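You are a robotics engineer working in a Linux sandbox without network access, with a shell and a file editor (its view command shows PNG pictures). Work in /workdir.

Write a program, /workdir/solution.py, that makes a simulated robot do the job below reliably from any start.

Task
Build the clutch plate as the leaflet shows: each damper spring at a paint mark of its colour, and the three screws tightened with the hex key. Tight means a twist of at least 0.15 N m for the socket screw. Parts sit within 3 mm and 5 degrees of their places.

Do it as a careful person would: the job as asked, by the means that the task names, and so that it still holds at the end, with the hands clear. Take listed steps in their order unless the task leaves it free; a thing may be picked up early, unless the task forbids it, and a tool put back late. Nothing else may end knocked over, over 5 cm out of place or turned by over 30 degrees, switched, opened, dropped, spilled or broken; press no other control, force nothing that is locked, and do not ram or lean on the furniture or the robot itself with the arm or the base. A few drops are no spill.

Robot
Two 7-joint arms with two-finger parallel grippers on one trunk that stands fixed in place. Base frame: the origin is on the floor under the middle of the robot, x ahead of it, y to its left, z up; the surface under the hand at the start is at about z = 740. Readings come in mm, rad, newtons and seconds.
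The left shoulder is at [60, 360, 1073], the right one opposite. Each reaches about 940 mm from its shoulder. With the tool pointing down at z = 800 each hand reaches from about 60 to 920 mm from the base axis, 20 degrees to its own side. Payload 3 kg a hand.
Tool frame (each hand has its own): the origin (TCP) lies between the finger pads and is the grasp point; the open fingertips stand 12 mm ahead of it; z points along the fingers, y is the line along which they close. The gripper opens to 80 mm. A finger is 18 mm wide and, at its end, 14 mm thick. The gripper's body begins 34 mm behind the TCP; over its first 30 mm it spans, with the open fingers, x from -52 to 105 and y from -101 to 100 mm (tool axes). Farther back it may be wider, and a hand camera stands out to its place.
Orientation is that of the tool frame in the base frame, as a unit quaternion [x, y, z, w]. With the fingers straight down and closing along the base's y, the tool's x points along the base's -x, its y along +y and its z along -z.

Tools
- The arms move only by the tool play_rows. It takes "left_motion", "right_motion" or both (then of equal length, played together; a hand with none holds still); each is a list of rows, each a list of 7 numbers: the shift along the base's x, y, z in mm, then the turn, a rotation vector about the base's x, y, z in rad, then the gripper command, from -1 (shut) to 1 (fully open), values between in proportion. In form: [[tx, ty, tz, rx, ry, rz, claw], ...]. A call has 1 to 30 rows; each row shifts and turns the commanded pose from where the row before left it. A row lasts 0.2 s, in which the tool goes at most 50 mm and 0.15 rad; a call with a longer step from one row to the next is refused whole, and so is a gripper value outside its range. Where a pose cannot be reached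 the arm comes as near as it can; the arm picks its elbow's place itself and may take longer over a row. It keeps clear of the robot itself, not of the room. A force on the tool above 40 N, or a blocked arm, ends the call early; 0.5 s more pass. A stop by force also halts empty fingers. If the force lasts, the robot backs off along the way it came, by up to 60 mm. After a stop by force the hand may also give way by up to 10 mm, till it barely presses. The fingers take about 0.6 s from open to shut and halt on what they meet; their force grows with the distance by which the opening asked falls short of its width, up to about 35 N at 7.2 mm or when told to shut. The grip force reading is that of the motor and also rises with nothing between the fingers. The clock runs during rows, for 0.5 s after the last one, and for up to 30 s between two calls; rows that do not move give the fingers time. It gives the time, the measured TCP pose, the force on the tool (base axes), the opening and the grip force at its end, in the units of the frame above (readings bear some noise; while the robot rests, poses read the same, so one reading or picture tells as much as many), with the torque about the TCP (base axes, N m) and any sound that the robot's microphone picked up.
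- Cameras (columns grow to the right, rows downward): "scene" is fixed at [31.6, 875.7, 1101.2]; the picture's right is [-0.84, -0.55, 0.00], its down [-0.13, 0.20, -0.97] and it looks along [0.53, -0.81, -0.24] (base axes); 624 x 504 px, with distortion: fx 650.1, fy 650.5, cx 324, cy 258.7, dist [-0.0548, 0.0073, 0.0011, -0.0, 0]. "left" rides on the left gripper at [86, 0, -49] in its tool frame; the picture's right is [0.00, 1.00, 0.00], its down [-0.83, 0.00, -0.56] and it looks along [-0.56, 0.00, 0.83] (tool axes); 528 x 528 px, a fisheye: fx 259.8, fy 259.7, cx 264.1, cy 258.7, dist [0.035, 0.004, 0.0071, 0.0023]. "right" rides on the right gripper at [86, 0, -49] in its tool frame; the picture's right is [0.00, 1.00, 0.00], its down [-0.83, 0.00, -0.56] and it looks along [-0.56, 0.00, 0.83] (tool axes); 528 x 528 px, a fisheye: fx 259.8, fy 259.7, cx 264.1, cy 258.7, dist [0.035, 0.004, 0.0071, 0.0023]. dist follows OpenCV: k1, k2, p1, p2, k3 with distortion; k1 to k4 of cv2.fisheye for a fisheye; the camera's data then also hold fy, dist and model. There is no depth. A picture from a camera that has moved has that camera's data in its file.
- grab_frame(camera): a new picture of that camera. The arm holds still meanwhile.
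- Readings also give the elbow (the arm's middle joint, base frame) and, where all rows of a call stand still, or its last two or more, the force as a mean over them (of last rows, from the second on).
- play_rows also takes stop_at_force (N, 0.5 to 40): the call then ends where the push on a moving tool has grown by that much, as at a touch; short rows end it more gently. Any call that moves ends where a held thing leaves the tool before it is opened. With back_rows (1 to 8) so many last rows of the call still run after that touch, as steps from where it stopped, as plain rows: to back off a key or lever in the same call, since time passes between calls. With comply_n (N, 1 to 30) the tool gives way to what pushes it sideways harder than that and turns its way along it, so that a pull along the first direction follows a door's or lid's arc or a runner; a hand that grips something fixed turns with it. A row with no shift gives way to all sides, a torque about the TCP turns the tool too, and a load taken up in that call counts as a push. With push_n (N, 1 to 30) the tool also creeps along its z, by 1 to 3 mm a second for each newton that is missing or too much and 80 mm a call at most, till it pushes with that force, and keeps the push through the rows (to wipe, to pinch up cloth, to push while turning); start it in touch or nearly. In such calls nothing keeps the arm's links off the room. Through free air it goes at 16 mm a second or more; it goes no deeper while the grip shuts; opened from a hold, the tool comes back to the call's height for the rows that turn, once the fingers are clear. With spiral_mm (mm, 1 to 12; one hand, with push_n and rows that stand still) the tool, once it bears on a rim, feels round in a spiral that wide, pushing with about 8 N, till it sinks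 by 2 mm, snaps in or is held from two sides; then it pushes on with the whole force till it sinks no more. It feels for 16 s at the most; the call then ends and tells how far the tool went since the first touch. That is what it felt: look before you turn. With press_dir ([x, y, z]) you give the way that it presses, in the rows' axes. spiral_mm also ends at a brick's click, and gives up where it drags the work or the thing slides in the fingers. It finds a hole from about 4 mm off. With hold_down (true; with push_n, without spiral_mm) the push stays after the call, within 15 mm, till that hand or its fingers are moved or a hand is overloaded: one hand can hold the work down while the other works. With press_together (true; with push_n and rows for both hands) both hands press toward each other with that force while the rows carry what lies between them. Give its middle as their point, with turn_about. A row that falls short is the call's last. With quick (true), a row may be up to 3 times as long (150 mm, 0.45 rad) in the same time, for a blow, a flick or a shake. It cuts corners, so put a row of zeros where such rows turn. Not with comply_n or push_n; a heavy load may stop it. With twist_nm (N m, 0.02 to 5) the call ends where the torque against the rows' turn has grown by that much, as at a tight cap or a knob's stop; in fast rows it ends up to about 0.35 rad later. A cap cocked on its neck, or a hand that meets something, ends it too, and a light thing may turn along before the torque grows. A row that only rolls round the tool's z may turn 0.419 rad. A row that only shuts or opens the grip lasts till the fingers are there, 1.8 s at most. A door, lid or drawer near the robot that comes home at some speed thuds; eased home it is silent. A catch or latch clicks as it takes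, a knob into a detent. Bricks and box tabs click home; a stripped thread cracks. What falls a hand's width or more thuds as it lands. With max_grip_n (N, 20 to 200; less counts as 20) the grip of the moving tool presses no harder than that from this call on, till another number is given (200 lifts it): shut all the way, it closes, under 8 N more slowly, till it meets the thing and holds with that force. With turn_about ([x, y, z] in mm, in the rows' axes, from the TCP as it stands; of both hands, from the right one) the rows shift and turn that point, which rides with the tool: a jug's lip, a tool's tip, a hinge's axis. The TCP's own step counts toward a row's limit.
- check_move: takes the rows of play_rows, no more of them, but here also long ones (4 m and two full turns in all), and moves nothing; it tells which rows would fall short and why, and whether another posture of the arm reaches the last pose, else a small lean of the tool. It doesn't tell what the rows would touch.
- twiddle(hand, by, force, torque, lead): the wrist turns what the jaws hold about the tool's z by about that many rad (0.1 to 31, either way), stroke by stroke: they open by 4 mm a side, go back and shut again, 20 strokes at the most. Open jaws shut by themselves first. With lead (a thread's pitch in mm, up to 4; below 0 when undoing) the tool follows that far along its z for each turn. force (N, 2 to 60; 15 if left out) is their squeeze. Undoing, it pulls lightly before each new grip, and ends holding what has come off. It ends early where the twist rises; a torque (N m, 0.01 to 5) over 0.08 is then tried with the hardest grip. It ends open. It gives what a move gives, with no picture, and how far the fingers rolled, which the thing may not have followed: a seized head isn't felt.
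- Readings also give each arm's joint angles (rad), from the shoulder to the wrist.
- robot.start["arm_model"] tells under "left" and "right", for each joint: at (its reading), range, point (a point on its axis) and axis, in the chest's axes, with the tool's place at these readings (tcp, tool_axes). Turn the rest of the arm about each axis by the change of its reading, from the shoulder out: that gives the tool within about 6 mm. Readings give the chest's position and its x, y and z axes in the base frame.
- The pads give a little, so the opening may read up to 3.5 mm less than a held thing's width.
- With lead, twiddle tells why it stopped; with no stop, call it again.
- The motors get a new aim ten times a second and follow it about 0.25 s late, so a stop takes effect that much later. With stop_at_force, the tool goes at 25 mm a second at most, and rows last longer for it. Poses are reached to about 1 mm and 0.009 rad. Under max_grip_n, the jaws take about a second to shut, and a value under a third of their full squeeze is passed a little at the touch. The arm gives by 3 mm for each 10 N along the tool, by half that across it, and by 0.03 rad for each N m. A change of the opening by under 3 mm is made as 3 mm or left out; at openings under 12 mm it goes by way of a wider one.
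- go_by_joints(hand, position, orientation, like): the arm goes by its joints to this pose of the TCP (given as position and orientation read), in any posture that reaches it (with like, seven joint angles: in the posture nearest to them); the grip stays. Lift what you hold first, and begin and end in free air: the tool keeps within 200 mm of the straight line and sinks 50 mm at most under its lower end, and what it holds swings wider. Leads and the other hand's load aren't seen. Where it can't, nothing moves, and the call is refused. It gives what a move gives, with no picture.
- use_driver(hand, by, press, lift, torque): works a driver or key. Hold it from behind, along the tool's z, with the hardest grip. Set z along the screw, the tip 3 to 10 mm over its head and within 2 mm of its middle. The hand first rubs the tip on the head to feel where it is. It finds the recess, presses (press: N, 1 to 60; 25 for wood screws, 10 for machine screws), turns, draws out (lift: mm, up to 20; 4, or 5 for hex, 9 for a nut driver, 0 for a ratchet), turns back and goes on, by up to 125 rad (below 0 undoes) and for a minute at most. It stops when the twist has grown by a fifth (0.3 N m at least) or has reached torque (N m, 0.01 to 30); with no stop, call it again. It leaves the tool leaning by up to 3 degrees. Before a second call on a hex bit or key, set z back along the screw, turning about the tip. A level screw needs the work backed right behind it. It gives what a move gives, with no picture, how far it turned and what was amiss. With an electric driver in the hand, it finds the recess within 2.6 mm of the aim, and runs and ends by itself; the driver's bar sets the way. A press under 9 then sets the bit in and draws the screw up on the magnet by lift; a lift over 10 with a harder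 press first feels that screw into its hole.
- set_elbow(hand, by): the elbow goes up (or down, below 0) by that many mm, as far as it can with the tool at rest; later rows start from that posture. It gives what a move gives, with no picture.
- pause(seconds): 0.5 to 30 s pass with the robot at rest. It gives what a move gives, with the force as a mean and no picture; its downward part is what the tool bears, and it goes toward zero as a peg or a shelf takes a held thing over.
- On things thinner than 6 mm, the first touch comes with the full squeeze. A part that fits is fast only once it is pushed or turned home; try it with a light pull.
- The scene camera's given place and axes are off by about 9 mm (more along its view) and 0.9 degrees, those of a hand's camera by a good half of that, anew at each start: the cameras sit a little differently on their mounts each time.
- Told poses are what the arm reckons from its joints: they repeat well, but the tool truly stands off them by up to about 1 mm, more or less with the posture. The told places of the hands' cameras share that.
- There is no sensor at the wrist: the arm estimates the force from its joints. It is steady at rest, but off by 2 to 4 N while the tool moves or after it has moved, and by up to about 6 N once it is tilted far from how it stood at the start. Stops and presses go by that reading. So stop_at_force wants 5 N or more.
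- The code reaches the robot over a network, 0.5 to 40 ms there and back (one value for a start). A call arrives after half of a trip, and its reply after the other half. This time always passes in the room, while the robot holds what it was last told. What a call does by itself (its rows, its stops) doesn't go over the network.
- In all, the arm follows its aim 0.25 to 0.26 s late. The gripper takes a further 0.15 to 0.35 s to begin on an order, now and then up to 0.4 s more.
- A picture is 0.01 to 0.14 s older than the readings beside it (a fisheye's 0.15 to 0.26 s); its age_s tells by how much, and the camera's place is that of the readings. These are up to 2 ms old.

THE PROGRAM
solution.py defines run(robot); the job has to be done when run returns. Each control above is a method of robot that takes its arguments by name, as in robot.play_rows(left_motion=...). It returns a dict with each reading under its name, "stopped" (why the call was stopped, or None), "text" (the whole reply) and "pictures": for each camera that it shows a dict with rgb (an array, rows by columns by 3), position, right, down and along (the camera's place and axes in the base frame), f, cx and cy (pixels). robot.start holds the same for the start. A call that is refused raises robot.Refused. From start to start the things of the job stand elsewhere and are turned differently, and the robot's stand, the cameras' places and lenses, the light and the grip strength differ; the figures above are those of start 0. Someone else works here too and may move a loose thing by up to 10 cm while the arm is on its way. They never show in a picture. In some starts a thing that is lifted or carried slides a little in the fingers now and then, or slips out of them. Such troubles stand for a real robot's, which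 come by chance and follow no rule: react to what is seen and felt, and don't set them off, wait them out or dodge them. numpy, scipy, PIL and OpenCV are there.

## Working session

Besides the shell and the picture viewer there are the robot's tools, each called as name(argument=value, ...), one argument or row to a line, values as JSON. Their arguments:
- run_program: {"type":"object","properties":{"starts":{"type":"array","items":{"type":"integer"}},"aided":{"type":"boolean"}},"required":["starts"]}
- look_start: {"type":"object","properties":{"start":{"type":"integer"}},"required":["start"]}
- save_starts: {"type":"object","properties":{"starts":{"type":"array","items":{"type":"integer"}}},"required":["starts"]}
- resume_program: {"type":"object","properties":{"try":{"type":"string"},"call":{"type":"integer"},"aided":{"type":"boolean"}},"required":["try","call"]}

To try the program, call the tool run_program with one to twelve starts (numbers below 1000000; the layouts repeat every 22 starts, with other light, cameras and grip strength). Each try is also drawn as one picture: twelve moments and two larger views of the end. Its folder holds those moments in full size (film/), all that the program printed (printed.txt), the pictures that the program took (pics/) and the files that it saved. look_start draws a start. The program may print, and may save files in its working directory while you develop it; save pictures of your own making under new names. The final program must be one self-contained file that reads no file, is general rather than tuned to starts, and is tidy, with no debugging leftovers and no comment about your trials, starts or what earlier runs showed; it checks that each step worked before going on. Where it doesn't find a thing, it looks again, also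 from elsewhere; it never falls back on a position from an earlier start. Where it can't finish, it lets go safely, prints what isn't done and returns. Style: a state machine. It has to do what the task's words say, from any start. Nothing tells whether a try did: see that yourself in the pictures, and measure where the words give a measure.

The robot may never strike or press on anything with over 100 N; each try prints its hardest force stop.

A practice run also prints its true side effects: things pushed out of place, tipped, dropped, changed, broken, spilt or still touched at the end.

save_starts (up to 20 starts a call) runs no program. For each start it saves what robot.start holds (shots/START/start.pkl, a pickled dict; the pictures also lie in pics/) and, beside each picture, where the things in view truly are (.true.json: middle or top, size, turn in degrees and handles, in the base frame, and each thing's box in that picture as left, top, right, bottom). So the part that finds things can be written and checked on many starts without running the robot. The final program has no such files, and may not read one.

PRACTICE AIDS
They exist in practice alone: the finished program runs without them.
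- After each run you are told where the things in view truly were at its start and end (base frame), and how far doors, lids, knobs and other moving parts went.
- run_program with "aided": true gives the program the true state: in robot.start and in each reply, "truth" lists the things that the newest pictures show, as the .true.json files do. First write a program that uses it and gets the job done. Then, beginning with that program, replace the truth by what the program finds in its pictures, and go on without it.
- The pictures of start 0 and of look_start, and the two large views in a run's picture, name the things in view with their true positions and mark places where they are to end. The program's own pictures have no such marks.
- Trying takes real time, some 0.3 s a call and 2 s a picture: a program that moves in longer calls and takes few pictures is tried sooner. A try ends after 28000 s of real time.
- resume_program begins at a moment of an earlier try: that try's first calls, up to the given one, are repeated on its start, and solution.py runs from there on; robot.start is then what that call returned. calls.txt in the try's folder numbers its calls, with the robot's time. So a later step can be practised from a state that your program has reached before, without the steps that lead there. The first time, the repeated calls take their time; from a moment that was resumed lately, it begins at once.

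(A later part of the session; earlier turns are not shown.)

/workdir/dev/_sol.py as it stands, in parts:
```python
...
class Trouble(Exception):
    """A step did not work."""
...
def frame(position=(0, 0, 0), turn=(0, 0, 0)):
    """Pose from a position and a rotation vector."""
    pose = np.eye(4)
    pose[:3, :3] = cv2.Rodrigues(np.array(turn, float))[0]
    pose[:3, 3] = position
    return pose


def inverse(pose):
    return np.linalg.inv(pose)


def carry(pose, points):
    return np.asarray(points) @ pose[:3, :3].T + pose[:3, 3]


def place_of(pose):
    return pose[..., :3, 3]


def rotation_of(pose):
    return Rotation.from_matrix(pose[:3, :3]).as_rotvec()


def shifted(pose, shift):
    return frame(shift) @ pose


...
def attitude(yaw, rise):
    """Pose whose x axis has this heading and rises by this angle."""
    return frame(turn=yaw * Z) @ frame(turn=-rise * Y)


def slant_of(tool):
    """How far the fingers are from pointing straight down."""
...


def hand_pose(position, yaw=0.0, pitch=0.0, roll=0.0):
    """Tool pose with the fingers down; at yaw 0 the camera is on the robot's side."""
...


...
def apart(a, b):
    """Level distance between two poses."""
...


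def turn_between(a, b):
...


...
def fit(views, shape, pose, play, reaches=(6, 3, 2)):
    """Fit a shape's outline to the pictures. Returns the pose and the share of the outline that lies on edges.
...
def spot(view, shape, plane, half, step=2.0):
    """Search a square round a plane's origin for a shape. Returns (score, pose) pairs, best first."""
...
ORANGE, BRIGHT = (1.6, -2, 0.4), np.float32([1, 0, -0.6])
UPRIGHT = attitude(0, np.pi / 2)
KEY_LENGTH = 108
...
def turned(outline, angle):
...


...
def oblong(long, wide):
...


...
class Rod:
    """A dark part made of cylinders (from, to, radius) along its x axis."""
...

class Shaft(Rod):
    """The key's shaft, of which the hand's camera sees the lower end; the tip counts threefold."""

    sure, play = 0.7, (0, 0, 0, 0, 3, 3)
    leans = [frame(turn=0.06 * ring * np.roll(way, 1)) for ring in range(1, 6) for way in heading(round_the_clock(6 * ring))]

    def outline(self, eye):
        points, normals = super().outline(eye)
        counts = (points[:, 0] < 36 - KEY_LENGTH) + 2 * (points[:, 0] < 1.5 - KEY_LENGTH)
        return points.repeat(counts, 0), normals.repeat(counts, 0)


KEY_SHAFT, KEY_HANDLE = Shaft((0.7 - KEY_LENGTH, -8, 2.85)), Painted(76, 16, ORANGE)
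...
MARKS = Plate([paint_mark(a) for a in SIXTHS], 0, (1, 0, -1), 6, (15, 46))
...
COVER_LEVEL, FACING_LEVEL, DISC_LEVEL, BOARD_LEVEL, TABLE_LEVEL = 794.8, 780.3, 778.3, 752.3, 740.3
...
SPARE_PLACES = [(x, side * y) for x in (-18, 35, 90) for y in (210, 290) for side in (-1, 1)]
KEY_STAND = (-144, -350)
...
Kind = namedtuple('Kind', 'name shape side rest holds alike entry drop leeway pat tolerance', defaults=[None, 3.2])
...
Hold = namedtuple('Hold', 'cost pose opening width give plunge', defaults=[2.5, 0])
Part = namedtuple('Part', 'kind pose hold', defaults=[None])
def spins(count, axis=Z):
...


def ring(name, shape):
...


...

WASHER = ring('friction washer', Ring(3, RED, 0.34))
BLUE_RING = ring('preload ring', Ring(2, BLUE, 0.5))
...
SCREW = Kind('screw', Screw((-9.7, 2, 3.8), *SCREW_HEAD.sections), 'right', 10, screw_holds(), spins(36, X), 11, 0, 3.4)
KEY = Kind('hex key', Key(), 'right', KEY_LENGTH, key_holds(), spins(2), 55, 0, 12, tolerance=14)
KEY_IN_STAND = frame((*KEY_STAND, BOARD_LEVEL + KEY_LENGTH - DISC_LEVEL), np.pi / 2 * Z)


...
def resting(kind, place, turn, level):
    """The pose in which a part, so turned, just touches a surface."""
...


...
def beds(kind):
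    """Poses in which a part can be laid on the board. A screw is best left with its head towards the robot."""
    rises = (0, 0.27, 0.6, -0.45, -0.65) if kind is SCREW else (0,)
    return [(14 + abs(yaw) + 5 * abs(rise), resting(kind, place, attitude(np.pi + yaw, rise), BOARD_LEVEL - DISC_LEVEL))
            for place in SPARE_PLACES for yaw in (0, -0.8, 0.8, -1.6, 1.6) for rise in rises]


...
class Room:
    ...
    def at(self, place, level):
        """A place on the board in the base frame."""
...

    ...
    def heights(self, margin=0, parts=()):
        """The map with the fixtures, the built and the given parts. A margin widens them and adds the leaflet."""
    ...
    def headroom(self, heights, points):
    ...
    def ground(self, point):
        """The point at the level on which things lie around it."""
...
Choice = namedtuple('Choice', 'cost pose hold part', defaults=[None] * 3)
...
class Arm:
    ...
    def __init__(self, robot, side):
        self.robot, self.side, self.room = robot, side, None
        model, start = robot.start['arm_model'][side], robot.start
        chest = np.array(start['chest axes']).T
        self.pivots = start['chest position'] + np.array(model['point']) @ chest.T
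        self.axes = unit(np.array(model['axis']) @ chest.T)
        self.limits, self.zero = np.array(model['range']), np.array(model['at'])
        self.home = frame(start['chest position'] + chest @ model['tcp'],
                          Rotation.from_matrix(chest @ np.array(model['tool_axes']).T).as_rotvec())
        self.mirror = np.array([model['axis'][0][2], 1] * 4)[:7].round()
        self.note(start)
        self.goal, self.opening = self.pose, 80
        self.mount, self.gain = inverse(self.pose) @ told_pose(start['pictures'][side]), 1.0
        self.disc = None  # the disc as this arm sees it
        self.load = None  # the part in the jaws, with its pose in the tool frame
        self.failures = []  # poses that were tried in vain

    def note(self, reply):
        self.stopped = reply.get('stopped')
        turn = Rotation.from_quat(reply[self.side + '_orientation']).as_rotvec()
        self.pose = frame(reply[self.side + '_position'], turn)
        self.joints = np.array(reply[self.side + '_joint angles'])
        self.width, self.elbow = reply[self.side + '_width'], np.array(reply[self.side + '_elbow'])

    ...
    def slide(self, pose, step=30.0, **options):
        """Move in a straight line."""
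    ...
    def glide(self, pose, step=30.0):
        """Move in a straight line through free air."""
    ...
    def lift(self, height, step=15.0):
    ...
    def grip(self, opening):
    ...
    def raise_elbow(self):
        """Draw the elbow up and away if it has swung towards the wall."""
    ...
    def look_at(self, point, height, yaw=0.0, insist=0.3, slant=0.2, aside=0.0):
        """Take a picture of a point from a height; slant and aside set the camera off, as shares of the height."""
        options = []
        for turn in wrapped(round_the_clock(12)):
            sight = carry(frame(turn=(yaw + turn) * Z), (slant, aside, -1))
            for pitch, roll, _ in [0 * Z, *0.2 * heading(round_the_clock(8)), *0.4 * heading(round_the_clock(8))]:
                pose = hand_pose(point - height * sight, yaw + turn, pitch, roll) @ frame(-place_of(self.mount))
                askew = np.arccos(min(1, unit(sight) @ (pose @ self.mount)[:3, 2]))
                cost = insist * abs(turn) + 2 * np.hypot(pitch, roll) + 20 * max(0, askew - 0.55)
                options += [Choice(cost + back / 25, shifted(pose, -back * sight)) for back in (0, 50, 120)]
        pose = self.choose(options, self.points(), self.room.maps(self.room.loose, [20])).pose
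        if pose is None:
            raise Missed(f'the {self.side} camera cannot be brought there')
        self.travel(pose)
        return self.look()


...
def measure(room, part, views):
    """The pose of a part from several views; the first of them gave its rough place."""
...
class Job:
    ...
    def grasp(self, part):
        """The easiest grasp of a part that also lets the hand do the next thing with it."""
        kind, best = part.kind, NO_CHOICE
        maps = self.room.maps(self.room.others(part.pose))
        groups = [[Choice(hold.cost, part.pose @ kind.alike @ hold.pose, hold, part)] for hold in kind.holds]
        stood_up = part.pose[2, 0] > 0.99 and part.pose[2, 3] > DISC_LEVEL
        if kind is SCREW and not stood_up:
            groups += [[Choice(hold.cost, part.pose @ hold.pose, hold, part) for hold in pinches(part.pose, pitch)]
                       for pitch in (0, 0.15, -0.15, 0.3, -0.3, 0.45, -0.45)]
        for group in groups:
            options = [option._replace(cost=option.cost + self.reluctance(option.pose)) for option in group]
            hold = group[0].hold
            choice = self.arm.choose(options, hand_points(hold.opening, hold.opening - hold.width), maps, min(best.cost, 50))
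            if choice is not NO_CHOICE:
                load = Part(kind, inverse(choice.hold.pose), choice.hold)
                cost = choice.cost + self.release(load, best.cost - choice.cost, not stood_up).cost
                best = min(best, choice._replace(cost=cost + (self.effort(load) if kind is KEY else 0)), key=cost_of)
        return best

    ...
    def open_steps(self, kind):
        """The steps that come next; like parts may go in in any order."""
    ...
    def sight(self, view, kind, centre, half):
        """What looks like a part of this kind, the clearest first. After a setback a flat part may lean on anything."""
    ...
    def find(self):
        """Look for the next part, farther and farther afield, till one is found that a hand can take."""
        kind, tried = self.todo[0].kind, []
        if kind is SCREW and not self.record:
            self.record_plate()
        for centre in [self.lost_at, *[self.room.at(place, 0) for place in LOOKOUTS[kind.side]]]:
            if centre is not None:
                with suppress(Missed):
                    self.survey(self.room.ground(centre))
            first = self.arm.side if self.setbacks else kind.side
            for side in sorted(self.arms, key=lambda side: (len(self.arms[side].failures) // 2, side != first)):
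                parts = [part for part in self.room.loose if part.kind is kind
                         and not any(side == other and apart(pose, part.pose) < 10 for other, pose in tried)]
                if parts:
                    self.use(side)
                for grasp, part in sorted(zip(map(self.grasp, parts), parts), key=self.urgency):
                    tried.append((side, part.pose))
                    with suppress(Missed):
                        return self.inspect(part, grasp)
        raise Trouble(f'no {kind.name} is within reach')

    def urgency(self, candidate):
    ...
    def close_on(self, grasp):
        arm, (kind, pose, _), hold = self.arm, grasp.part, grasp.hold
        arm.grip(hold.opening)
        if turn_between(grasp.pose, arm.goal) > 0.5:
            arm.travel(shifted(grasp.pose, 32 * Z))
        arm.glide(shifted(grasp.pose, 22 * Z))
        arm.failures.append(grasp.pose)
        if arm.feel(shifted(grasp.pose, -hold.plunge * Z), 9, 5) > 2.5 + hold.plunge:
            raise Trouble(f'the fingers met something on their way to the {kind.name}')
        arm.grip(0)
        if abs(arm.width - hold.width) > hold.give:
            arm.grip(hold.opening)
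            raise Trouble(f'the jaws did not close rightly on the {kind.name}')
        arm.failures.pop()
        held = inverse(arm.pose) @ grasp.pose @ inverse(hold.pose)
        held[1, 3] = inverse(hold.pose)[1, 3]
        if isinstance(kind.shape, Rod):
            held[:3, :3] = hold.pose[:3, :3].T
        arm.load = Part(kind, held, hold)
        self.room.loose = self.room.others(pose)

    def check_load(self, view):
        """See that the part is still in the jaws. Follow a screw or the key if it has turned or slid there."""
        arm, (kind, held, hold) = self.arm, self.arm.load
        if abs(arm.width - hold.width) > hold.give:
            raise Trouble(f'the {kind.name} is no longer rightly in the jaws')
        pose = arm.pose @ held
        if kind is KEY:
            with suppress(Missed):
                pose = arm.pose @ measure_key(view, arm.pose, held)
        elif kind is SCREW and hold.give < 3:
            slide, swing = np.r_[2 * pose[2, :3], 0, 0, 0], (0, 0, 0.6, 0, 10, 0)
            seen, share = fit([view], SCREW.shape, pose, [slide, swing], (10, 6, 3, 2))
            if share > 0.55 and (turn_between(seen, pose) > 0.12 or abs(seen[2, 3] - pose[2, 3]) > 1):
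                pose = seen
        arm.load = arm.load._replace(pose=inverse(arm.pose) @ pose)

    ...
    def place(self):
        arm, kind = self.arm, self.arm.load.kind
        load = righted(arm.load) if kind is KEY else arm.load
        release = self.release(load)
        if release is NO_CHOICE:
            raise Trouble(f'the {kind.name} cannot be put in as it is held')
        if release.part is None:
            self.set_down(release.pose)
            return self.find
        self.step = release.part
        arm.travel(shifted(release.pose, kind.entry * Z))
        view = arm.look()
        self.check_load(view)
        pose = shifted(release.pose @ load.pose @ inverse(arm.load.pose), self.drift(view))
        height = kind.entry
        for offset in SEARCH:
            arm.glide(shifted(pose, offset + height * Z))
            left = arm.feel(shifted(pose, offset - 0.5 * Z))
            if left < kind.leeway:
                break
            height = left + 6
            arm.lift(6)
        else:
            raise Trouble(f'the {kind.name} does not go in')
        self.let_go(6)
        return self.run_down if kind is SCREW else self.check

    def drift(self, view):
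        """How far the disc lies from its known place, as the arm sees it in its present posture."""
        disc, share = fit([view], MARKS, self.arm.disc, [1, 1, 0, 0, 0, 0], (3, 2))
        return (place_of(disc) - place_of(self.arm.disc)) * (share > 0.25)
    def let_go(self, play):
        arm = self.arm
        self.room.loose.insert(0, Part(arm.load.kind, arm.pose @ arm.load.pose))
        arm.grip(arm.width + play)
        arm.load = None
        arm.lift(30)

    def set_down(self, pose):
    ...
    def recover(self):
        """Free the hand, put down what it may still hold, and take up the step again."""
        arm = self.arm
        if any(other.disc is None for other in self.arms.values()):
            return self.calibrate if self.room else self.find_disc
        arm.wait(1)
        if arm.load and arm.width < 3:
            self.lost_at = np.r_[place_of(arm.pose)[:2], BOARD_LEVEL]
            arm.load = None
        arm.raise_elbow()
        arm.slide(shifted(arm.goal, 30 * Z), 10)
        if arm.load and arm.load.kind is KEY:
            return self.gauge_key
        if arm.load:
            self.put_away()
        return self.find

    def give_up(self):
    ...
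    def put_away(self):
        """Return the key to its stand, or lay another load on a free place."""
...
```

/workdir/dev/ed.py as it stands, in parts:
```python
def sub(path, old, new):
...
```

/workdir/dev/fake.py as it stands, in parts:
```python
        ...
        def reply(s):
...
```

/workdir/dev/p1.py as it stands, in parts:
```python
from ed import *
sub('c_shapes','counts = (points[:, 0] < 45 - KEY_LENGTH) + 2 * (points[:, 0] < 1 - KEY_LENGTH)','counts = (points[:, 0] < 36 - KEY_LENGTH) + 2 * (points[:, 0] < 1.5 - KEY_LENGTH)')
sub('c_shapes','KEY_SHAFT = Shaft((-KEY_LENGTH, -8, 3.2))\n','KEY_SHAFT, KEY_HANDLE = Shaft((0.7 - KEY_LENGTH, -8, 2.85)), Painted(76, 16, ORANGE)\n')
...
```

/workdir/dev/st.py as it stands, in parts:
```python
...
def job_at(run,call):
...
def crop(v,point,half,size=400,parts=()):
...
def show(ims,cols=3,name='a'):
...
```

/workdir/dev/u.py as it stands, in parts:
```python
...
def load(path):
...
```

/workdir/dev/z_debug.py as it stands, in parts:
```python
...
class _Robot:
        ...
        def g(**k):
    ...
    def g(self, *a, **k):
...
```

View /workdir/v/a.png

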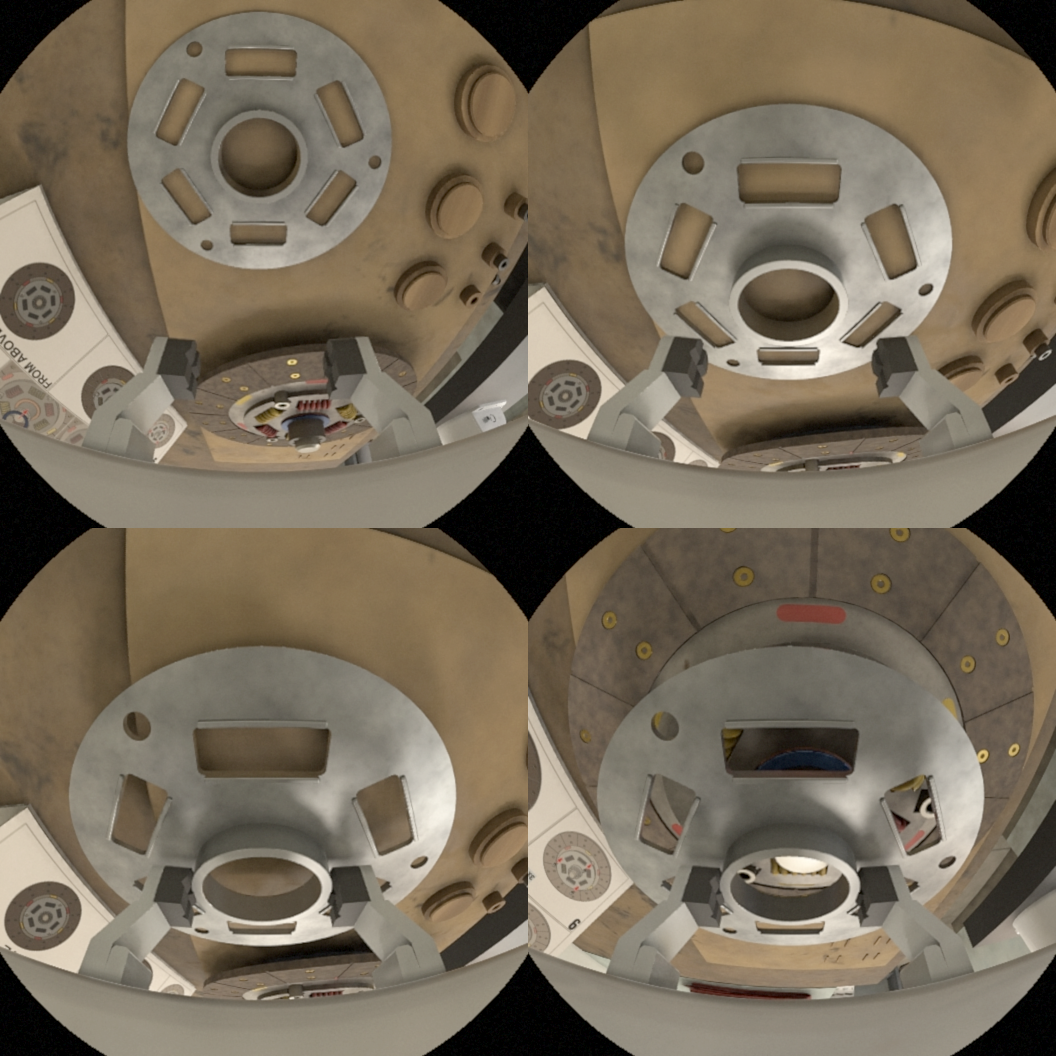

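```bash
cd /workdir; export OMP_NUM_THREADS=1; cat runs/030_start311/printed.txt | cut -c1-500; grep -n "STATE place preload" runs/030_start311/log.txt | head -3; n=$(grep "STATE place preload" runs/030_start311/log.txt | head -1 | awk '{print $1}'); python3 dev/lv.py 030_start311 $((n-12)) $((n+100)) | cut -c1-170
```

```text
Not in place: preload ring, cover, screw, screw, screw, hex key. Screws put in but not tightened: 0
t=612 real=3843 ['384:the preload ring does not go in', '432:no preload ring is within reach']
413: 323  398.9 STATE place preload ring 6
311 travel right [474.2 -193.4 869.6] yaw 0 tilt 0
313 spot preload ring [(0.95, [424.0, -196.0])]
313 fit preload ring [313] q=0.83 [422.9 -195.3 762.3] d [-0.7 0.3 0] deg [0 0 -0.1]
313 aim preload ring [422.9 -195.3 762.3] axis [-0.1 0] cost 1.2 hold 0 0 slant 0 truth
313 STATE pick preload ring 6
314 grip right 68 -> 67.6
315 travel right [422.9 -195.3 804.7] yaw 0 tilt 0
317 fit preload ring [313, 317] q=0.67 [422.8 -195.2 762.3] d [0 -0.1 0] deg [0 0 0]
317 fit preload ring [317] q=0.73 [422.9 -195.1 762.2] d [0.1 0.1 -0.1] deg [0 0 0]
317 aim preload ring [422.8 -195.2 762.3] axis [3.1 0] cost 1.2 hold 0 0 slant 0 truth
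317 grip right 68 -> 67.6
319 feel [422.8 -195.2 770.9] off [-0.1 0.1 -0.3] F [0.2, -1.4, 1.5] w 67.6
320 grip right 0 -> 57.7
323 STATE place preload ring 6
325 travel right [497.3 69.6 839.5] yaw -10 tilt 0
327 fit MARKS [327] q=0.59 [497.6 69.8 778.3] d [0.1 0.2 0] deg [0 0 0]
329 ! play_rows stopped in row 9 (right hand): the held thing left the tool
329 feel [497.4 69.9 809] off [-0.3 -0.2 7.1] F [0.6, 1.5, 0.3] w 47.8
332 feel [498.3 69.9 809] off [-1 0 7.3] F [-3.5, -2.0, -1.1] w 42.4
335 feel [497.9 70.6 809] off [-0.5 -0.8 7.3] F [-6.0, -0.9, -2.1] w 42.4
338 feel [497 70.6 809] off [0.7 -0.5 7.1] F [-5.3, -5.6, -0.8] w 42.4
341 feel [496.5 69.9 809] off [0.7 0.4 7.2] F [-0.8, -4.5, -2.0] w 42.4
344 feel [497 69.1 809] off [0.3 1.1 7.4] F [-1.4, 0.1, -1.9] w 42.4
347 feel [497.9 69.1 809] off [-0.5 0.3 7.3] F [-1.5, 1.1, -0.3] w 42.4
350 feel [499.1 69.9 809] off [-1.6 -0.1 7.1] F [-4.0, -2.8, -2.1] w 42.4
353 feel [498.9 70.7 809] off [-1.4 -0.9 7.2] F [-2.0, 0.7, -1.1] w 42.4
356 feel [498.3 71.3 809] off [-0.8 -1.1 7.3] F [-4.7, -1.4, -1.6] w 42.4
359 feel [497.4 71.6 809] off [0.1 -1.2 7.3] F [-4.2, -5.1, -0.6] w 42.4
362 feel [496.6 71.3 809] off [0.8 -0.9 7] F [-0.1, -1.4, -1.8] w 42.4
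365 feel [496 70.7 809] off [1 -0.2 7.1] F [0.1, -1.2, -1.2] w 42.4
368 feel [495.7 69.9 809] off [1 -0.1 7.2] F [2.3, 0.5, -0.9] w 42.4
371 feel [496 69 809] off [0.8 0.6 6.9] F [2.0, 1.4, -1.4] w 42.4
374 feel [496.6 68.4 809] off [0.2 1 7.2] F [5.3, 2.5, -2.7] w 42.4
377 feel [497.4 68.2 809] off [-0.9 1.4 7.5] F [1.6, 0.6, 0.1] w 42.4
380 feel [498.3 68.4 809] off [-1.4 0.9 7.3] F [-2.7, 1.0, 1.1] w 42.4
383 feel [498.9 69 809] off [-1.7 0.5 7.3] F [-0.1, 1.6, 1.8] w 42.4
384 TROUBLE the preload ring does not go in
384 STATE recover preload ring 6
387 ! play_rows stopped in row 10 (right hand): the force on the tool passed its limit at 51 N (the readin
387 TROUBLE the right arm was stopped on its way
387 STATE recover preload ring 6
390 ! play_rows stopped in row 8 (right hand): the force on the tool passed its limit at 40 N (the reading
390 TROUBLE the right arm was stopped on its way
390 STATE recover preload ring 6
393 ! play_rows stopped in row 4 (right hand): the force on the tool passed its limit at 45 N (the reading
393 TROUBLE the right arm was stopped on its way
393 STATE recover preload ring 6
396 ! play_rows stopped in row 9 (right hand): the force on the tool passed its limit at 44 N (the reading
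396 TROUBLE the right arm was stopped on its way
396 STATE recover preload ring 6
399 ! play_rows stopped in row 11 (right hand): the force on the tool passed its limit at 43 N (the readin
399 TROUBLE the right arm was stopped on its way
399 STATE recover preload ring 6
402 ! play_rows stopped in row 24 (right hand): the force on the tool passed its limit at 46 N (the readin
402 TROUBLE the right arm was stopped on its way
402 STATE recover preload ring 6
406 ! play_rows stopped in row 2 (right hand): the force on the tool passed its limit at 43 N (the reading
406 TROUBLE the right arm was stopped on its way
406 STATE recover preload ring 6
408 STATE find preload ring 6
409 travel right [400 -360 1370] yaw 0 tilt 0
410 travel left [483 296.1 1005.3] yaw 0 tilt 0
412 loose
413 travel left [400 470 1250] yaw 0 tilt 0
414 travel right [449.7 -168.1 1009.6] yaw 0 tilt 0
416 spot cover [(0.83, [557.0, -188.0])]
416 loose
417 travel right [579.5 -268.3 1009.6] yaw 0 tilt 0
419 spot cover [(0.84, [557.0, -188.0])]
419 loose
420 travel right [399.5 -308 997.6] yaw 0 tilt 0
422 spot cover [(0.72, [567.0, -184.0])]
422 loose
423 travel right [500.1 71.8 1037.6] yaw 0 tilt 0
```

```bash
cd /workdir; for r in runs/030_*; do echo "== $r $(grep -c . $r/calls.txt)"; grep -E "left the tool|thud|TROUBLE" $r/log.txt | grep -v "within reach" | head -8 | cut -c1-130; done; cat dev/hook_key.txt
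```

```text
== runs/030_start300 925
 110  132.7    ! play_rows stopped in row 6 (left hand): the held thing left the tool; the commanded pose is now the  []
 110  132.7 TROUBLE the left arm was stopped on its way
 130  153.0 TROUBLE the fingers met something on their way to the red spring
 364  427.6    ! play_rows stopped in row 6 (right hand): the held thing left the tool; the commanded pose is now the []
 364  427.6 TROUBLE the right arm was stopped on its way
== runs/030_start301 1108
  80   93.9 TROUBLE the hub is no longer rightly in the jaws
  82   96.0    ! play_rows stopped in row 1 (left hand): the held thing left the tool; the commanded pose is now the  []
 223  283.7 TROUBLE the yellow spring is no longer rightly in the jaws
 225  285.7    ! play_rows stopped in row 1 (left hand): the held thing left the tool; the commanded pose is now the  []
 248  309.4    ! play_rows stopped in row 5 (left hand): the held thing left the tool; the commanded pose is now the  []
 248  309.4 TROUBLE the left arm was stopped on its way
 323  390.4 TROUBLE the yellow spring is not where it was seen
 356  424.8    ! play_rows stopped in row 5 (left hand): the held thing left the tool; the commanded pose is now the  []
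== runs/030_start302 1019
 198  233.8    ! play_rows stopped in row 3 (left hand): the held thing left the tool; the commanded pose is now the  []
 198  233.8 TROUBLE the left arm was stopped on its way
== runs/030_start303 1099
 111  139.5    ! play_rows stopped in row 5 (left hand): the held thing left the tool; the commanded pose is now the  []
 111  139.5 TROUBLE the left arm was stopped on its way
 214  258.0 TROUBLE the yellow spring is not where it was seen
 402  477.5    ! play_rows None ['heard: thud, thud']
 466  540.1 TROUBLE the cover does not go in
 555  635.3 TROUBLE the cover does not go in
 644  733.8 TROUBLE the cover does not go in
 733  828.7 TROUBLE the cover does not go in
== runs/030_start304 830
== runs/030_start305 1065
 270  316.9    ! play_rows stopped in row 10 (left hand): the held thing left the tool; the commanded pose is now the []
 270  316.9 TROUBLE the left arm was stopped on its way
 523  639.7    ! play_rows stopped in row 6 (right hand): the held thing left the tool; the commanded pose is now the []
 523  639.7 TROUBLE the right arm was stopped on its way
 542  662.4 TROUBLE the screw is not where it was seen
 789 1036.0    ! play_rows stopped in row 22 (right hand): the held thing left the tool; the commanded pose is now th []
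 789 1036.0 TROUBLE the right arm was stopped on its way
== runs/030_start306 859
 163  189.1    ! play_rows stopped in row 2 (left hand): the held thing left the tool; the commanded pose is now the  []
 163  189.1 TROUBLE the left arm did not get to its place
== runs/030_start307 874
== runs/030_start308 1043
 768 1029.3    ! play_rows stopped in row 23 (right hand): the held thing left the tool; the commanded pose is now th []
 768 1029.3 TROUBLE the right arm was stopped on its way
== runs/030_start309 1164
 133  183.3 TROUBLE the hub is not where it was seen
 181  254.7 TROUBLE the hub cannot be grasped there
== runs/030_start310 1021
 220  266.3 TROUBLE the yellow spring is not where it was seen
== runs/030_start311 433
 329  406.7    ! play_rows stopped in row 9 (right hand): the held thing left the tool; the commanded pose is now the []
 384  458.5 TROUBLE the preload ring does not go in
 387  464.3 TROUBLE the right arm was stopped on its way
 390  469.4 TROUBLE the right arm was stopped on its way
 393  473.9 TROUBLE the right arm was stopped on its way
 396  479.3 TROUBLE the right arm was stopped on its way
 399  485.5 TROUBLE the right arm was stopped on its way
 402  494.1 TROUBLE the right arm was stopped on its way
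def HOOK(job, state):
    if state.__name__ == 'next_step' and len(job.todo) == 15:
        k = int(round(job.room.disc[0, 3] / 50)) % 3
        job.todo = [job.todo[10], job.todo[11 + k], job.todo[14]]
    if state.__name__ == 'find' and job.todo[0].kind is SCREW and not job.setbacks:
        job.room.loose = [Part(SCREW, p) for p in job.room.holes()[:3]]
    return state
PATIENCE = 6
```

```bash
cd /workdir; cp -r src dev/src_v10b; cat dev/ed.py; python3 - <<'E'
import glob,pickle,re
for r in sorted(glob.glob('runs/02[6-9]_*')+glob.glob('runs/030_*')):
    try: L=open(r+'/log.txt').read().split('\n'); S=pickle.load(open(r+'/states.pkl','rb'))
    except Exception as e: continue
    for l in L:
        if 'left the tool' in l:
            n=int(l[:5]); k=min((k for k in S if k!='start' and k>n),default=None)
            if k and k<n+12:
                s=S[k]; w=s['reply'].get(s['side']+'_width')
                if w>3: print(r,n,k,s['state'],s['todo'][0][0],w,l[20:60])
E
python3 - <<'E'
import json,glob
for f in sorted(glob.glob('/workdir/shots/*/*/*.true.json')+glob.glob('/workdir/shots/*/*.true.json'))[:40]:
    d=json.load(open(f)); d=d if isinstance(d,list) else d.get('things',d)
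    for t in d:
        if 'key' in t['name']: print(t); raise SystemExit
E
```

```text
def sub(path, old, new):
    path='/workdir/src/'+path.removesuffix('.py')+'.py'
    s=open(path).read(); assert s.count(old)==1,(path,old[:50],s.count(old)); open(path,'w').write(s.replace(old,new))
def between(path, a, b, new):
    path='/workdir/src/'+path.removesuffix('.py')+'.py'
    s=open(path).read(); assert s.count(a)==1,(path,a,s.count(a)); i=s.index(a); j=s.index(b,i+1) if b else len(s); open(path,'w').write(s[:i]+new+s[j:])
runs/029_start242 136 138 check red spring 45.2 TSLIP the held thing left the tool [543.
runs/029_start242 433 435 check yellow spring 45.2 TSLIP the held thing left the tool [552.
runs/029_start243 217 219 check red spring 45.1 TSLIP the held thing left the tool [405.
runs/029_start243 361 363 check yellow spring 45.1 TSLIP the held thing left the tool [398.
runs/029_start243 499 501 check yellow spring 45.4 TSLIP the held thing left the tool [452.
runs/029_start244 136 138 check red spring 45.0 TSLIP the held thing left the tool [785.
runs/029_start244 316 318 check yellow spring 45.0 TSLIP the held thing left the tool [743.
runs/029_start245 111 113 check red spring 45.1 TSLIP the held thing left the tool [505.
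runs/029_start245 201 203 check red spring 45.1 TSLIP the held thing left the tool [545.
runs/029_start245 316 318 check red spring 45.1 TSLIP the held thing left the tool [454.
runs/029_start248 176 178 check red spring 45.0 TSLIP the held thing left the tool [736.
runs/029_start248 321 323 check red spring 45.0 TSLIP the held thing left the tool [ 691
runs/029_start248 438 440 check yellow spring 45.0 TSLIP the held thing left the tool [689.
runs/029_start250 168 170 check red spring 44.8 TSLIP the held thing left the tool [546.
runs/029_start250 290 292 check yellow spring 45.1 TSLIP the held thing left the tool [544.
runs/029_start251 253 255 check yellow spring 45.3 TSLIP the held thing left the tool [504.
runs/029_start253 146 148 check red spring 44.9 TSLIP the held thing left the tool [603.
runs/029_start253 256 258 check red spring 44.9 TSLIP the held thing left the tool [549.
runs/029_start253 373 375 check yellow spring 45.1 TSLIP the held thing left the tool [548.
runs/029_start256 112 114 check red spring 44.9 TSLIP the held thing left the tool [595.
runs/029_start258 140 142 check red spring 44.6 TSLIP the held thing left the tool [595.
runs/029_start258 258 260 check red spring 44.9 TSLIP the held thing left the tool [504.
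{'name': 'long hex key', 'centre': [403.0, -280.0, 810.0], 'size': [80.0, 16.0, 116.0], 'yaw': -90.0, 'tilt': 0, 'foot_top_z': [752.0, 868.0]}
```

```bash
cd /workdir/dev; export OMP_NUM_THREADS=1; cat > e1.py <<'E'
from ed import *
# ---- shapes
sub('c_shapes','''class Shaft(Rod):''','''class FallenKey(Painted):
    """The whole key as it lies; the x axis points from the tip to the handle, which lies along y."""

    ACROSS = frame(turn=np.pi / 2 * Z)
    least, sure, play, slack = 0.45, 0.62, (3, 3, 3, 10, 5, 5), 0
    leans = [attitude(yaw, rise) @ frame(turn=roll * X)
             for yaw in (0, np.pi) for rise in np.arange(-0.35, 0.4, 0.1) for roll in (0, 0.3, -0.3)]

    def __init__(self):
        Rod.__init__(self, *KEY_SHAFT.sections)
        self.rims, self.tint = turned(oblong(80, 16), np.pi / 2), ORANGE
        self.blocks.append(carry(self.ACROSS, KEY_HANDLE.hull))
        self.hull, self.radius = np.vstack(self.blocks), 40

    def sharpness(self, strips):
        return Rod.sharpness(self, strips) + 2 * KEY_HANDLE.sharpness(strips)

    def steadied(self, pose):
        return pose

    def outline(self, eye):
        handle = turned(np.hstack(KEY_HANDLE.outline(eye @ self.ACROSS[:3, :3])), np.pi / 2)
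        return np.hsplit(np.vstack([np.hstack(Rod.outline(self, eye)), handle]), 2)


class Shaft(Rod):''')
# ---- parts
sub('d_parts','''WASHER = ring(''','''def shaft_holds():
    """With the hand leaning over the handle, so that it can stand a fallen key up."""
    return [Hold(6 - reach + along / 20, hand_pose((-along, 0, 12 * np.cos(pitch) + 9 * np.sin(pitch) - reach), 0, pitch), 16, 5.3)
            for pitch in (0.45, 0.6, 0.75, 0.88) for along in (38, 46, 54, 62, 70) for reach in (5.3, 4)]


def key_pinches():
    """Rough holds from above, by the handle or the shaft, good enough to carry a fallen key to a free place."""
    holds = [Hold(abs(offset) / 8 + height / 2, hand_pose((0, offset, height), side * np.pi / 2), 24, 15.2, 3.5)
             for offset in (-32, -24, -16, 16, 24, 32) for height in (5, 9) for side in (-1, 1)]
    return holds + [Hold(along / 20 + height / 2, hand_pose((-along, 0, height), yaw), 14, 5.3, 3.5)
                    for along in range(22, 100, 6) for height in (7.5, 9.5) for yaw in (0, np.pi)]


WASHER = ring(''')
sub('d_parts','''KEY_IN_STAND = frame((*KEY_STAND, BOARD_LEVEL + KEY_LENGTH - DISC_LEVEL), np.pi / 2 * Z)
''','''FALLEN_KEY = Kind('fallen key', FallenKey(), 'right', 8, shaft_holds(), spins(36, X), 38, 2, 8)
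KEY_IN_STAND = frame((*KEY_STAND, BOARD_LEVEL + KEY_LENGTH - DISC_LEVEL), np.pi / 2 * Z)
''')
sub('d_parts','''A screw is best left with its head towards the robot."""''','''A screw's head and the key's handle had best face the robot."""''')
# ---- arm
sub('f_arm','''        self.mirror = np.array([model['axis'][0][2], 1] * 4)[:7].round()
''','''        self.mirror = np.array([model['axis'][0][2], 1] * 4)[:7].round()
        self.slipped = False  # whether the load has left the jaws since it was taken
''')
sub('f_arm','''        self.stopped = reply.get('stopped')
''','''        self.stopped = reply.get('stopped')
        self.slipped |= 'left the tool' in str(self.stopped)
''')
# ---- job
sub('h_job','''                       for pitch in (0, 0.15, -0.15, 0.3, -0.3, 0.45, -0.45)]
''','''                       for pitch in (0, 0.15, -0.15, 0.3, -0.3, 0.45, -0.45)]
        if kind is FALLEN_KEY:
            groups += [[Choice(hold.cost, part.pose @ hold.pose, hold, part)] for hold in key_pinches()]
''')
sub('h_job','''            options = []
            for step in self.open_steps(kind):
                poses = self.arm.disc @ step.pose @ kind.alike @ inverse(load.pose)
                options += [Choice(extra / 4 + 100 * (slant_of(poses) > 0.45), shifted(poses, (kind.drop + extra) * Z), part=step)
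                            for extra in (0, 2, 6, 8, 11)]
''','''            options = []
            for step in self.open_steps(kind):
                poses = self.arm.disc @ step.pose @ kind.alike @ inverse(load.pose)
                askew = (slant_of(poses) > 0.45) & (kind is not FALLEN_KEY)
                options += [Choice(extra / 4 + 100 * askew, shifted(poses, (kind.drop + extra) * Z), part=step)
                            for extra in (0, 2, 6, 8, 11)]
''')
sub('h_job','''        raise Trouble(f'no {kind.name} is within reach')
''','''        if kind in (KEY, FALLEN_KEY):  # if it is not found standing it may lie somewhere, and the other way round
            self.todo = [Part(FALLEN_KEY, KEY_IN_STAND @ UPRIGHT), *self.todo] if kind is KEY else self.todo[1:]
            self.room.loose = []
        raise Trouble(f'no {kind.name} is within reach')
''')
sub('h_job','''        arm.load = Part(kind, held, hold)
''','''        arm.load, arm.slipped = Part(kind, held, hold), False
''')
sub('h_job','''        if abs(arm.width - hold.width) > hold.give:
            raise Trouble(f'the {kind.name} is no longer rightly in the jaws')''','''        if arm.slipped or abs(arm.width - hold.width) > hold.give:
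            raise Trouble(f'the {kind.name} is no longer rightly in the jaws')''')
sub('h_job','''            if left < kind.leeway:
                break''','''            if left < kind.leeway or arm.slipped:
                break''')
sub('h_job','''        self.let_go(6)
        return self.run_down if kind is SCREW else self.check
''','''        self.let_go(6)
        if kind is FALLEN_KEY:
            self.todo.pop(0)
            return self.find
        return self.run_down if kind is SCREW else self.check
''')
sub('h_job','''        arm = self.arm
        self.room.loose.insert(0, Part(arm.load.kind, arm.pose @ arm.load.pose))
        arm.grip(arm.width + play)
        arm.load = None
        arm.lift(30)
''','''        arm, (kind, held, hold) = self.arm, self.arm.load
        self.room.loose.insert(0, Part(kind, arm.pose @ held))
        arm.grip((hold.width if arm.slipped else arm.width) + play)
        arm.load = None
        if kind is FALLEN_KEY:  # its handle may stand over the fingers
            arm.glide(arm.goal @ frame(-35 * Z), 10)
        arm.lift(30)
''')
sub('h_job','''        if arm.load and arm.width < 3:
            self.lost_at = np.r_[place_of(arm.pose)[:2], BOARD_LEVEL]
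            arm.load = None
        arm.raise_elbow()
        arm.slide(shifted(arm.goal, 30 * Z), 10)
        if arm.load and arm.load.kind is KEY:
            return self.gauge_key
        if arm.load:
            self.put_away()
        return self.find
''','''        if arm.load and (arm.slipped or arm.width < 3):
            self.lost_at = np.r_[place_of(arm.pose)[:2], BOARD_LEVEL]
            if arm.width > 3:  # the jaws have shut on something else
                arm.grip(arm.load.hold.width + 6)
            arm.load = None
        arm.raise_elbow()
        if not arm.slide(shifted(arm.goal, 30 * Z), 10):
            raise Trouble(f'the {arm.side} hand does not come free')
        if arm.load and arm.load.kind is KEY:
            return self.gauge_key
        if arm.load:
            self.put_away()
        with suppress(Missed):
            self.follow_board()
        return self.find

    def follow_board(self):
        """See whether the board has been pushed, and move what is known of it along."""
        arm, room = self.arm, self.room
        view = arm.look_at(place_of(arm.disc), 200)
        disc, share = fit([view], MARKS, arm.disc, [10, 10, 0, 0, 0, 6], (12, 8, 5, 3, 2))
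        if share > 0.45 and (apart(disc, arm.disc) > 1.5 or turn_between(disc, arm.disc) > 0.015):
            push = disc @ inverse(arm.disc)
            for other in self.arms.values():
                other.disc = push @ other.disc
            room.disc, room.built = arm.disc, [part._replace(pose=push @ part.pose) for part in room.built]
''')
E
python3 e1.py; cat t65.py | head -40; cat > t102.py <<'E'
from st import *
for run,ns in (('030_start305',(794,797,809)),('030_start308',(773,776,788))):
    j=job_at(run,ns[0]); room=j.room
    j.todo.insert(0,Part(FALLEN_KEY,KEY_IN_STAND@UPRIGHT))
    vs=[view(run,n) for n in ns]
    ims=[]
    for v in vs:
        c=room.ground(room.at((-40,-200),0)); f=spot(v,FALLEN_KEY.shape,frame(c+8*Z),210); print([(round(s,2),place_of(p).round()) for s,p in f])
    parts=j.sight(vs[0],FALLEN_KEY,c,210); t=time.time()
    p=measure(room,parts[0],vs); print(time.time()-t,place_of(p.pose),np.degrees(rotation_of(p.pose)),fit(vs,FALLEN_KEY.shape,p.pose,[1]*6)[1])
    t=time.time(); g=j.grasp(p); print(time.time()-t,g.cost,g.hold and (g.hold.cost,place_of(g.hold.pose),g.hold.give,slant_of(g.pose)))
    ims+=[crop(v,place_of(p.pose)+(0,-40,0),80,480,[(FALLEN_KEY.shape,p.pose)]) for v in vs]
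show(ims)
E
python3 t102.py
```

```text
# offline walk through the whole job on the true start places
from st import *
import json,time,sys,lib
from multiprocessing import Pool
KIND={'splined hub':HUB,'damper cover':COVER,'friction washer':WASHER,'blue preload ring':BLUE_RING,'red damper spring':RED_SPRING,'yellow damper spring':YELLOW_SPRING,'socket screw':SCREW}
CS=[((0,5,17),(547,70)),((1,13),(447,-80)),((2,),(747,-30)),((3,4,7,12),(497,70)),((6,),(697,-80)),((8,15),(497,20)),((9,10),(497,-80)),((11,18),(597,20)),((14,20,21),(547,-30)),((16,19),(547,20))]
def truth(s):
    T={}
    for f in glob.glob(f'/workdir/shots/{s}/pics/*.true.json'):
        d=json.load(open(f)); d=d if isinstance(d,list) else d.get('things',d)
        for t in d: T[(t['name'],tuple(t['centre']))]=t
    return list(T.values())
def settle(a,p):
    a.goal=a.pose=p; q,k=a.postures(p)
    if k.min()<np.inf: a.joints=q[np.nanargmin(k+length(q-a.joints)**2)]
def follow(a,poses,**k):
    P=np.array([a.goal,*poses]); assert length(np.diff(place_of(P),axis=0)).max()<49 and turn_between(P[1:],P[:-1]).max()<.149,('step',length(np.diff(place_of(P),axis=0)).max(),turn_between(P[1:],P[:-1]).max())
    if a.load:
        a.zs+=[p[2,3] for p in poses]; h=a.room.heights(4,a.room.loose)
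        if len(poses)>4 and apart(poses[0],poses[-1])>5:
            a.low=min(a.low,min(a.room.headroom(h,carry(p,a.points())) for p in poses))
            if max(a.postures(p)[1].min() for p in poses)==np.inf: a.how+='X'+''.join('x' if a.postures(p)[1].min()==np.inf else '-' for p in poses)+str([(place_of(p).round().tolist(),round(np.degrees(slant_of(p)))) for p in poses if a.postures(p)[1].min()==np.inf][:1])
    for p in poses: settle(a,p)
    return True
def swing(a,p,q):
    if a.load: a.how+='J'; a.zs+=[p[2,3]]*10
    a.goal=a.pose=p; a.joints=q; return True
Arm.follow=follow; Arm.swing=swing; Arm.look=lambda a:None; Arm.play=lambda a,*x,**k:True
Arm.zs=[]; Arm.how=''; Arm.low=99
def one(s):
    j=job_at('020_start80',135); T=truth(s)
    c=[C for L,C in CS if s%22 in L][0]; disc=frame((c[0]+.3,c[1],778.3))
    j.room=Room(disc); j.untightened=[]
    for a in j.arms.values(): a.room=j.room; a.disc=disc; a.load=None; a.failures=[]; a.width=30; a.opening=30; a.goal=hand_pose(PARKS[a.side]); q,k=a.postures(a.goal); a.joints=q[k.argmin()]
    for t in T:
        k=KIND.get(t['name']); p=np.array(t['centre']); y=np.radians(t['yaw'])
        if k is None: continue
        if k is SCREW: pose=frame(p+.3*Z)@attitude(y,np.radians(90-t['tilt']))
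        elif isinstance(k.shape,Rod): pose=frame(p+.3*Z,y*Z)
        else: pose=frame((*p[:2],t['foot_top_z'][0]+.3+k.rest),y*Z)
[(np.float32(0.67), array([ 511., -136.,  760.]))]
[(np.float32(0.65), array([ 511., -136.,  760.]))]
[(np.float32(0.63), array([ 511., -136.,  760.]))]
0.0840003490447998 [ 508.5  -136.47  762.87] [ 2.52 -3.91 87.65] 0.6455399061032864
0.617516040802002 12.619405619159656 (5.1, array([-62.  ,   0.  ,  10.92]), 2.5, np.float64(0.6780440917114667))
[(np.float32(0.69), array([519., -86., 760.]))]
[(np.float32(0.66), array([519., -86., 760.]))]
[(np.float32(0.65), array([519., -86., 760.]))]
0.08768057823181152 [517.11 -86.16 762.43] [ 2.08 -3.89 84.95] 0.7453051643192489
0.6743178367614746 12.580598471853536 (5.1, array([-62.  ,   0.  ,  10.92]), 2.5, np.float64(0.6822184852216051))
```

View /workdir/v/a.png

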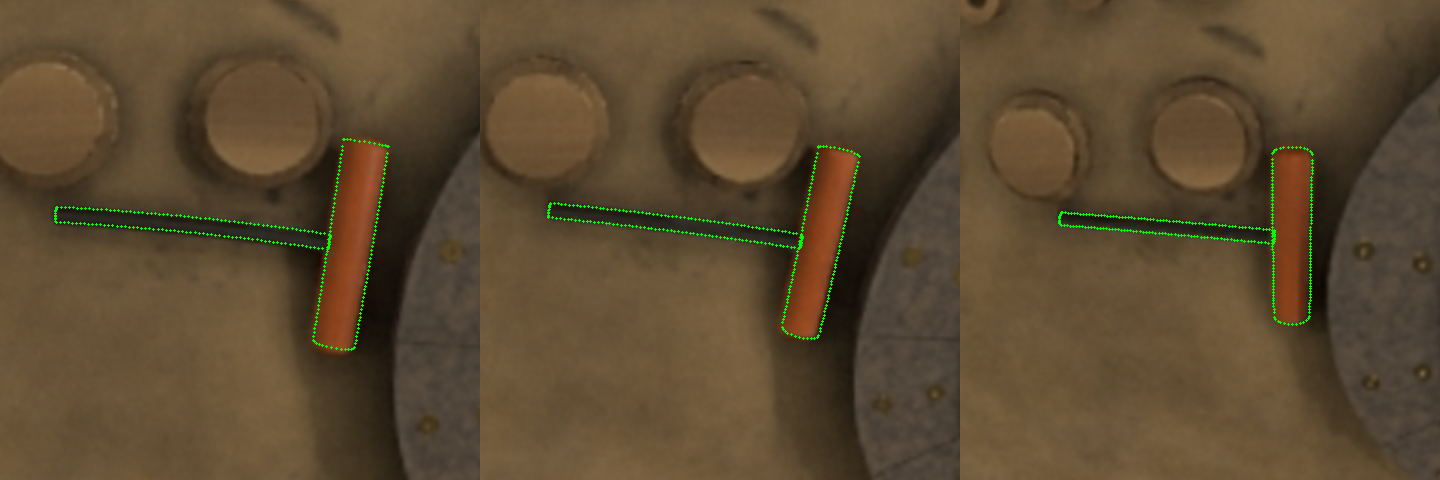

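```bash
cd /workdir/dev; export OMP_NUM_THREADS=1; cat > e2.py <<'E'
from ed import *
sub('c_shapes','''    least, sure, play, slack = 0.45, 0.62, (3, 3, 3, 10, 5, 5), 0
''','''    least, sure, play = 0.45, 0.62, (3, 3, 3, 10, 5, 5)
    rises, slack = (0.047,), 0.03
''')
sub('c_shapes','''    def steadied(self, pose):
        return pose
''','''    def steadied(self, pose):
        return super().steadied(pose) if abs(pose[2, 1]) < 0.06 else pose
''')
E
python3 e2.py; cat > t103.py <<'E'
from st import *
from multiprocessing import Pool
CS=[(547,70),(447,-80),(747,-30),(497,70),(697,-80),(497,20),(497,-80),(597,20),(547,-30),(547,20)]
def setup(c):
    j=job_at('030_start305',794); old=j.room.disc; disc=frame((c[0]+.3,c[1],778.3)); push=disc@inverse(old)
    j.room.disc=disc; j.room.built=[p._replace(pose=push@p.pose) for p in j.room.built]; j.room.loose=[]
    for a in j.arms.values(): a.disc=disc; a.goal=hand_pose(j.room.at((-40,-200),950))
    j.todo.insert(0,Part(FALLEN_KEY,KEY_IN_STAND@UPRIGHT)); return j
def one(c):
    j=setup(c); out=[str(c)]
    for place in [p for p in SPARE_PLACES if p[1]<0 and p[0]<60]:
        row=[]
        for yaw in (-1.6,-0.8,0,0.8,1.6):
            pose=j.room.disc@resting(FALLEN_KEY,place,attitude(np.pi+yaw,0.047),BOARD_LEVEL-DISC_LEVEL)
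            if j.room.headroom(j.room.heights(6),carry(pose,FALLEN_KEY.shape.hull))<-1: row.append('   x    '); continue
            g=j.grasp(Part(FALLEN_KEY,pose))
            row.append('  none  ' if g.hold is None else ' rough  ' if g.hold.give>3 else '%4.1f/%2.0f '%(g.cost,np.degrees(slant_of(g.pose))))
        out.append(f'  {place} '.ljust(16)+''.join(row))
    return '\n'.join(out)
if __name__=='__main__':
    with Pool(2) as p: print('\n'.join(p.map(one,CS)))
E
time python3 t103.py
```

```text
(547, 70)
  (-18, -210)      x    11.0/32 12.7/23    x       x    
  (-18, -290)      x    11.7/23  rough     x       x    
  (35, -210)     9.8/32 10.9/32 11.8/23 11.8/23    x    
  (35, -290)     9.9/32 11.3/23 12.4/23 12.1/23 10.7/32 
(447, -80)
  (-18, -210)      x    12.1/23  rough     x       x    
  (-18, -290)      x     rough   rough     x       x    
  (35, -210)    10.3/23  rough  10.4/23  rough     x    
  (35, -290)    10.6/23  rough   rough  12.2/23 10.5/23 
(747, -30)
  (-18, -210)      x    10.1/23  rough     x       x    
  (-18, -290)      x    10.1/23  rough     x       x    
  (35, -210)     9.8/23 10.0/23  9.8/23 10.5/32    x    
  (35, -290)     9.8/23 10.0/23 12.0/40 10.5/32  9.8/23 
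(497, 70)
  (-18, -210)      x    11.3/32 12.7/32    x       x    
  (-18, -290)      x    12.1/23  rough     x       x    
  (35, -210)     9.8/32 11.1/32 12.5/23 12.6/23    x    
  (35, -290)    10.0/32 11.6/32  rough  16.2/32 10.9/32 
(697, -80)
  (-18, -210)      x    10.2/23  9.7/23    x       x    
  (-18, -290)      x    10.4/23 16.4/32    x       x    
  (35, -210)     9.7/23 10.0/23  9.7/23 10.5/23    x    
  (35, -290)     9.8/23 10.0/23  rough  10.2/23  9.8/23 
(497, 20)
  (-18, -210)      x    11.4/23  rough     x       x    
  (-18, -290)      x    12.1/23  rough     x       x    
  (35, -210)    10.0/32 11.0/23 10.8/32  rough     x    
  (35, -290)    10.2/32 11.5/23  rough  16.4/32 10.7/23 
(497, -80)
  (-18, -210)      x     rough  10.5/23    x       x    
  (-18, -290)      x    12.0/23  rough     x       x    
  (35, -210)    10.1/23 11.4/23  9.9/23 16.7/32    x    
  (35, -290)    10.3/23 13.2/23  rough  11.8/23 10.2/23 
(597, 20)
  (-18, -210)      x    10.7/23 11.7/23    x       x    
  (-18, -290)      x    11.0/23 14.5/23    x       x    
  (35, -210)     9.8/32 10.4/23 10.6/23 10.9/23    x    
  (35, -290)     9.9/32 10.6/23 10.8/23 11.0/23 10.1/23 
(547, -30)
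  (-18, -210)      x    11.2/23 11.1/23    x       x    
  (-18, -290)      x    11.8/23  rough     x       x    
  (35, -210)     9.9/23 10.8/23 10.3/32 11.5/23    x    
  (35, -290)    10.0/23 11.1/23 14.5/23 11.4/23 10.2/23 
(547, 20)
  (-18, -210)      x    11.0/23 10.8/32    x       x    
  (-18, -290)      x    11.6/23  rough     x       x    
  (35, -210)     9.8/32 10.7/23 11.6/23 11.5/23    x    
  (35, -290)    10.0/23 11.0/23 14.4/23 11.5/23 10.3/23 
real	1m38.990s
user	2m49.661s
sys	0m0.375s
```

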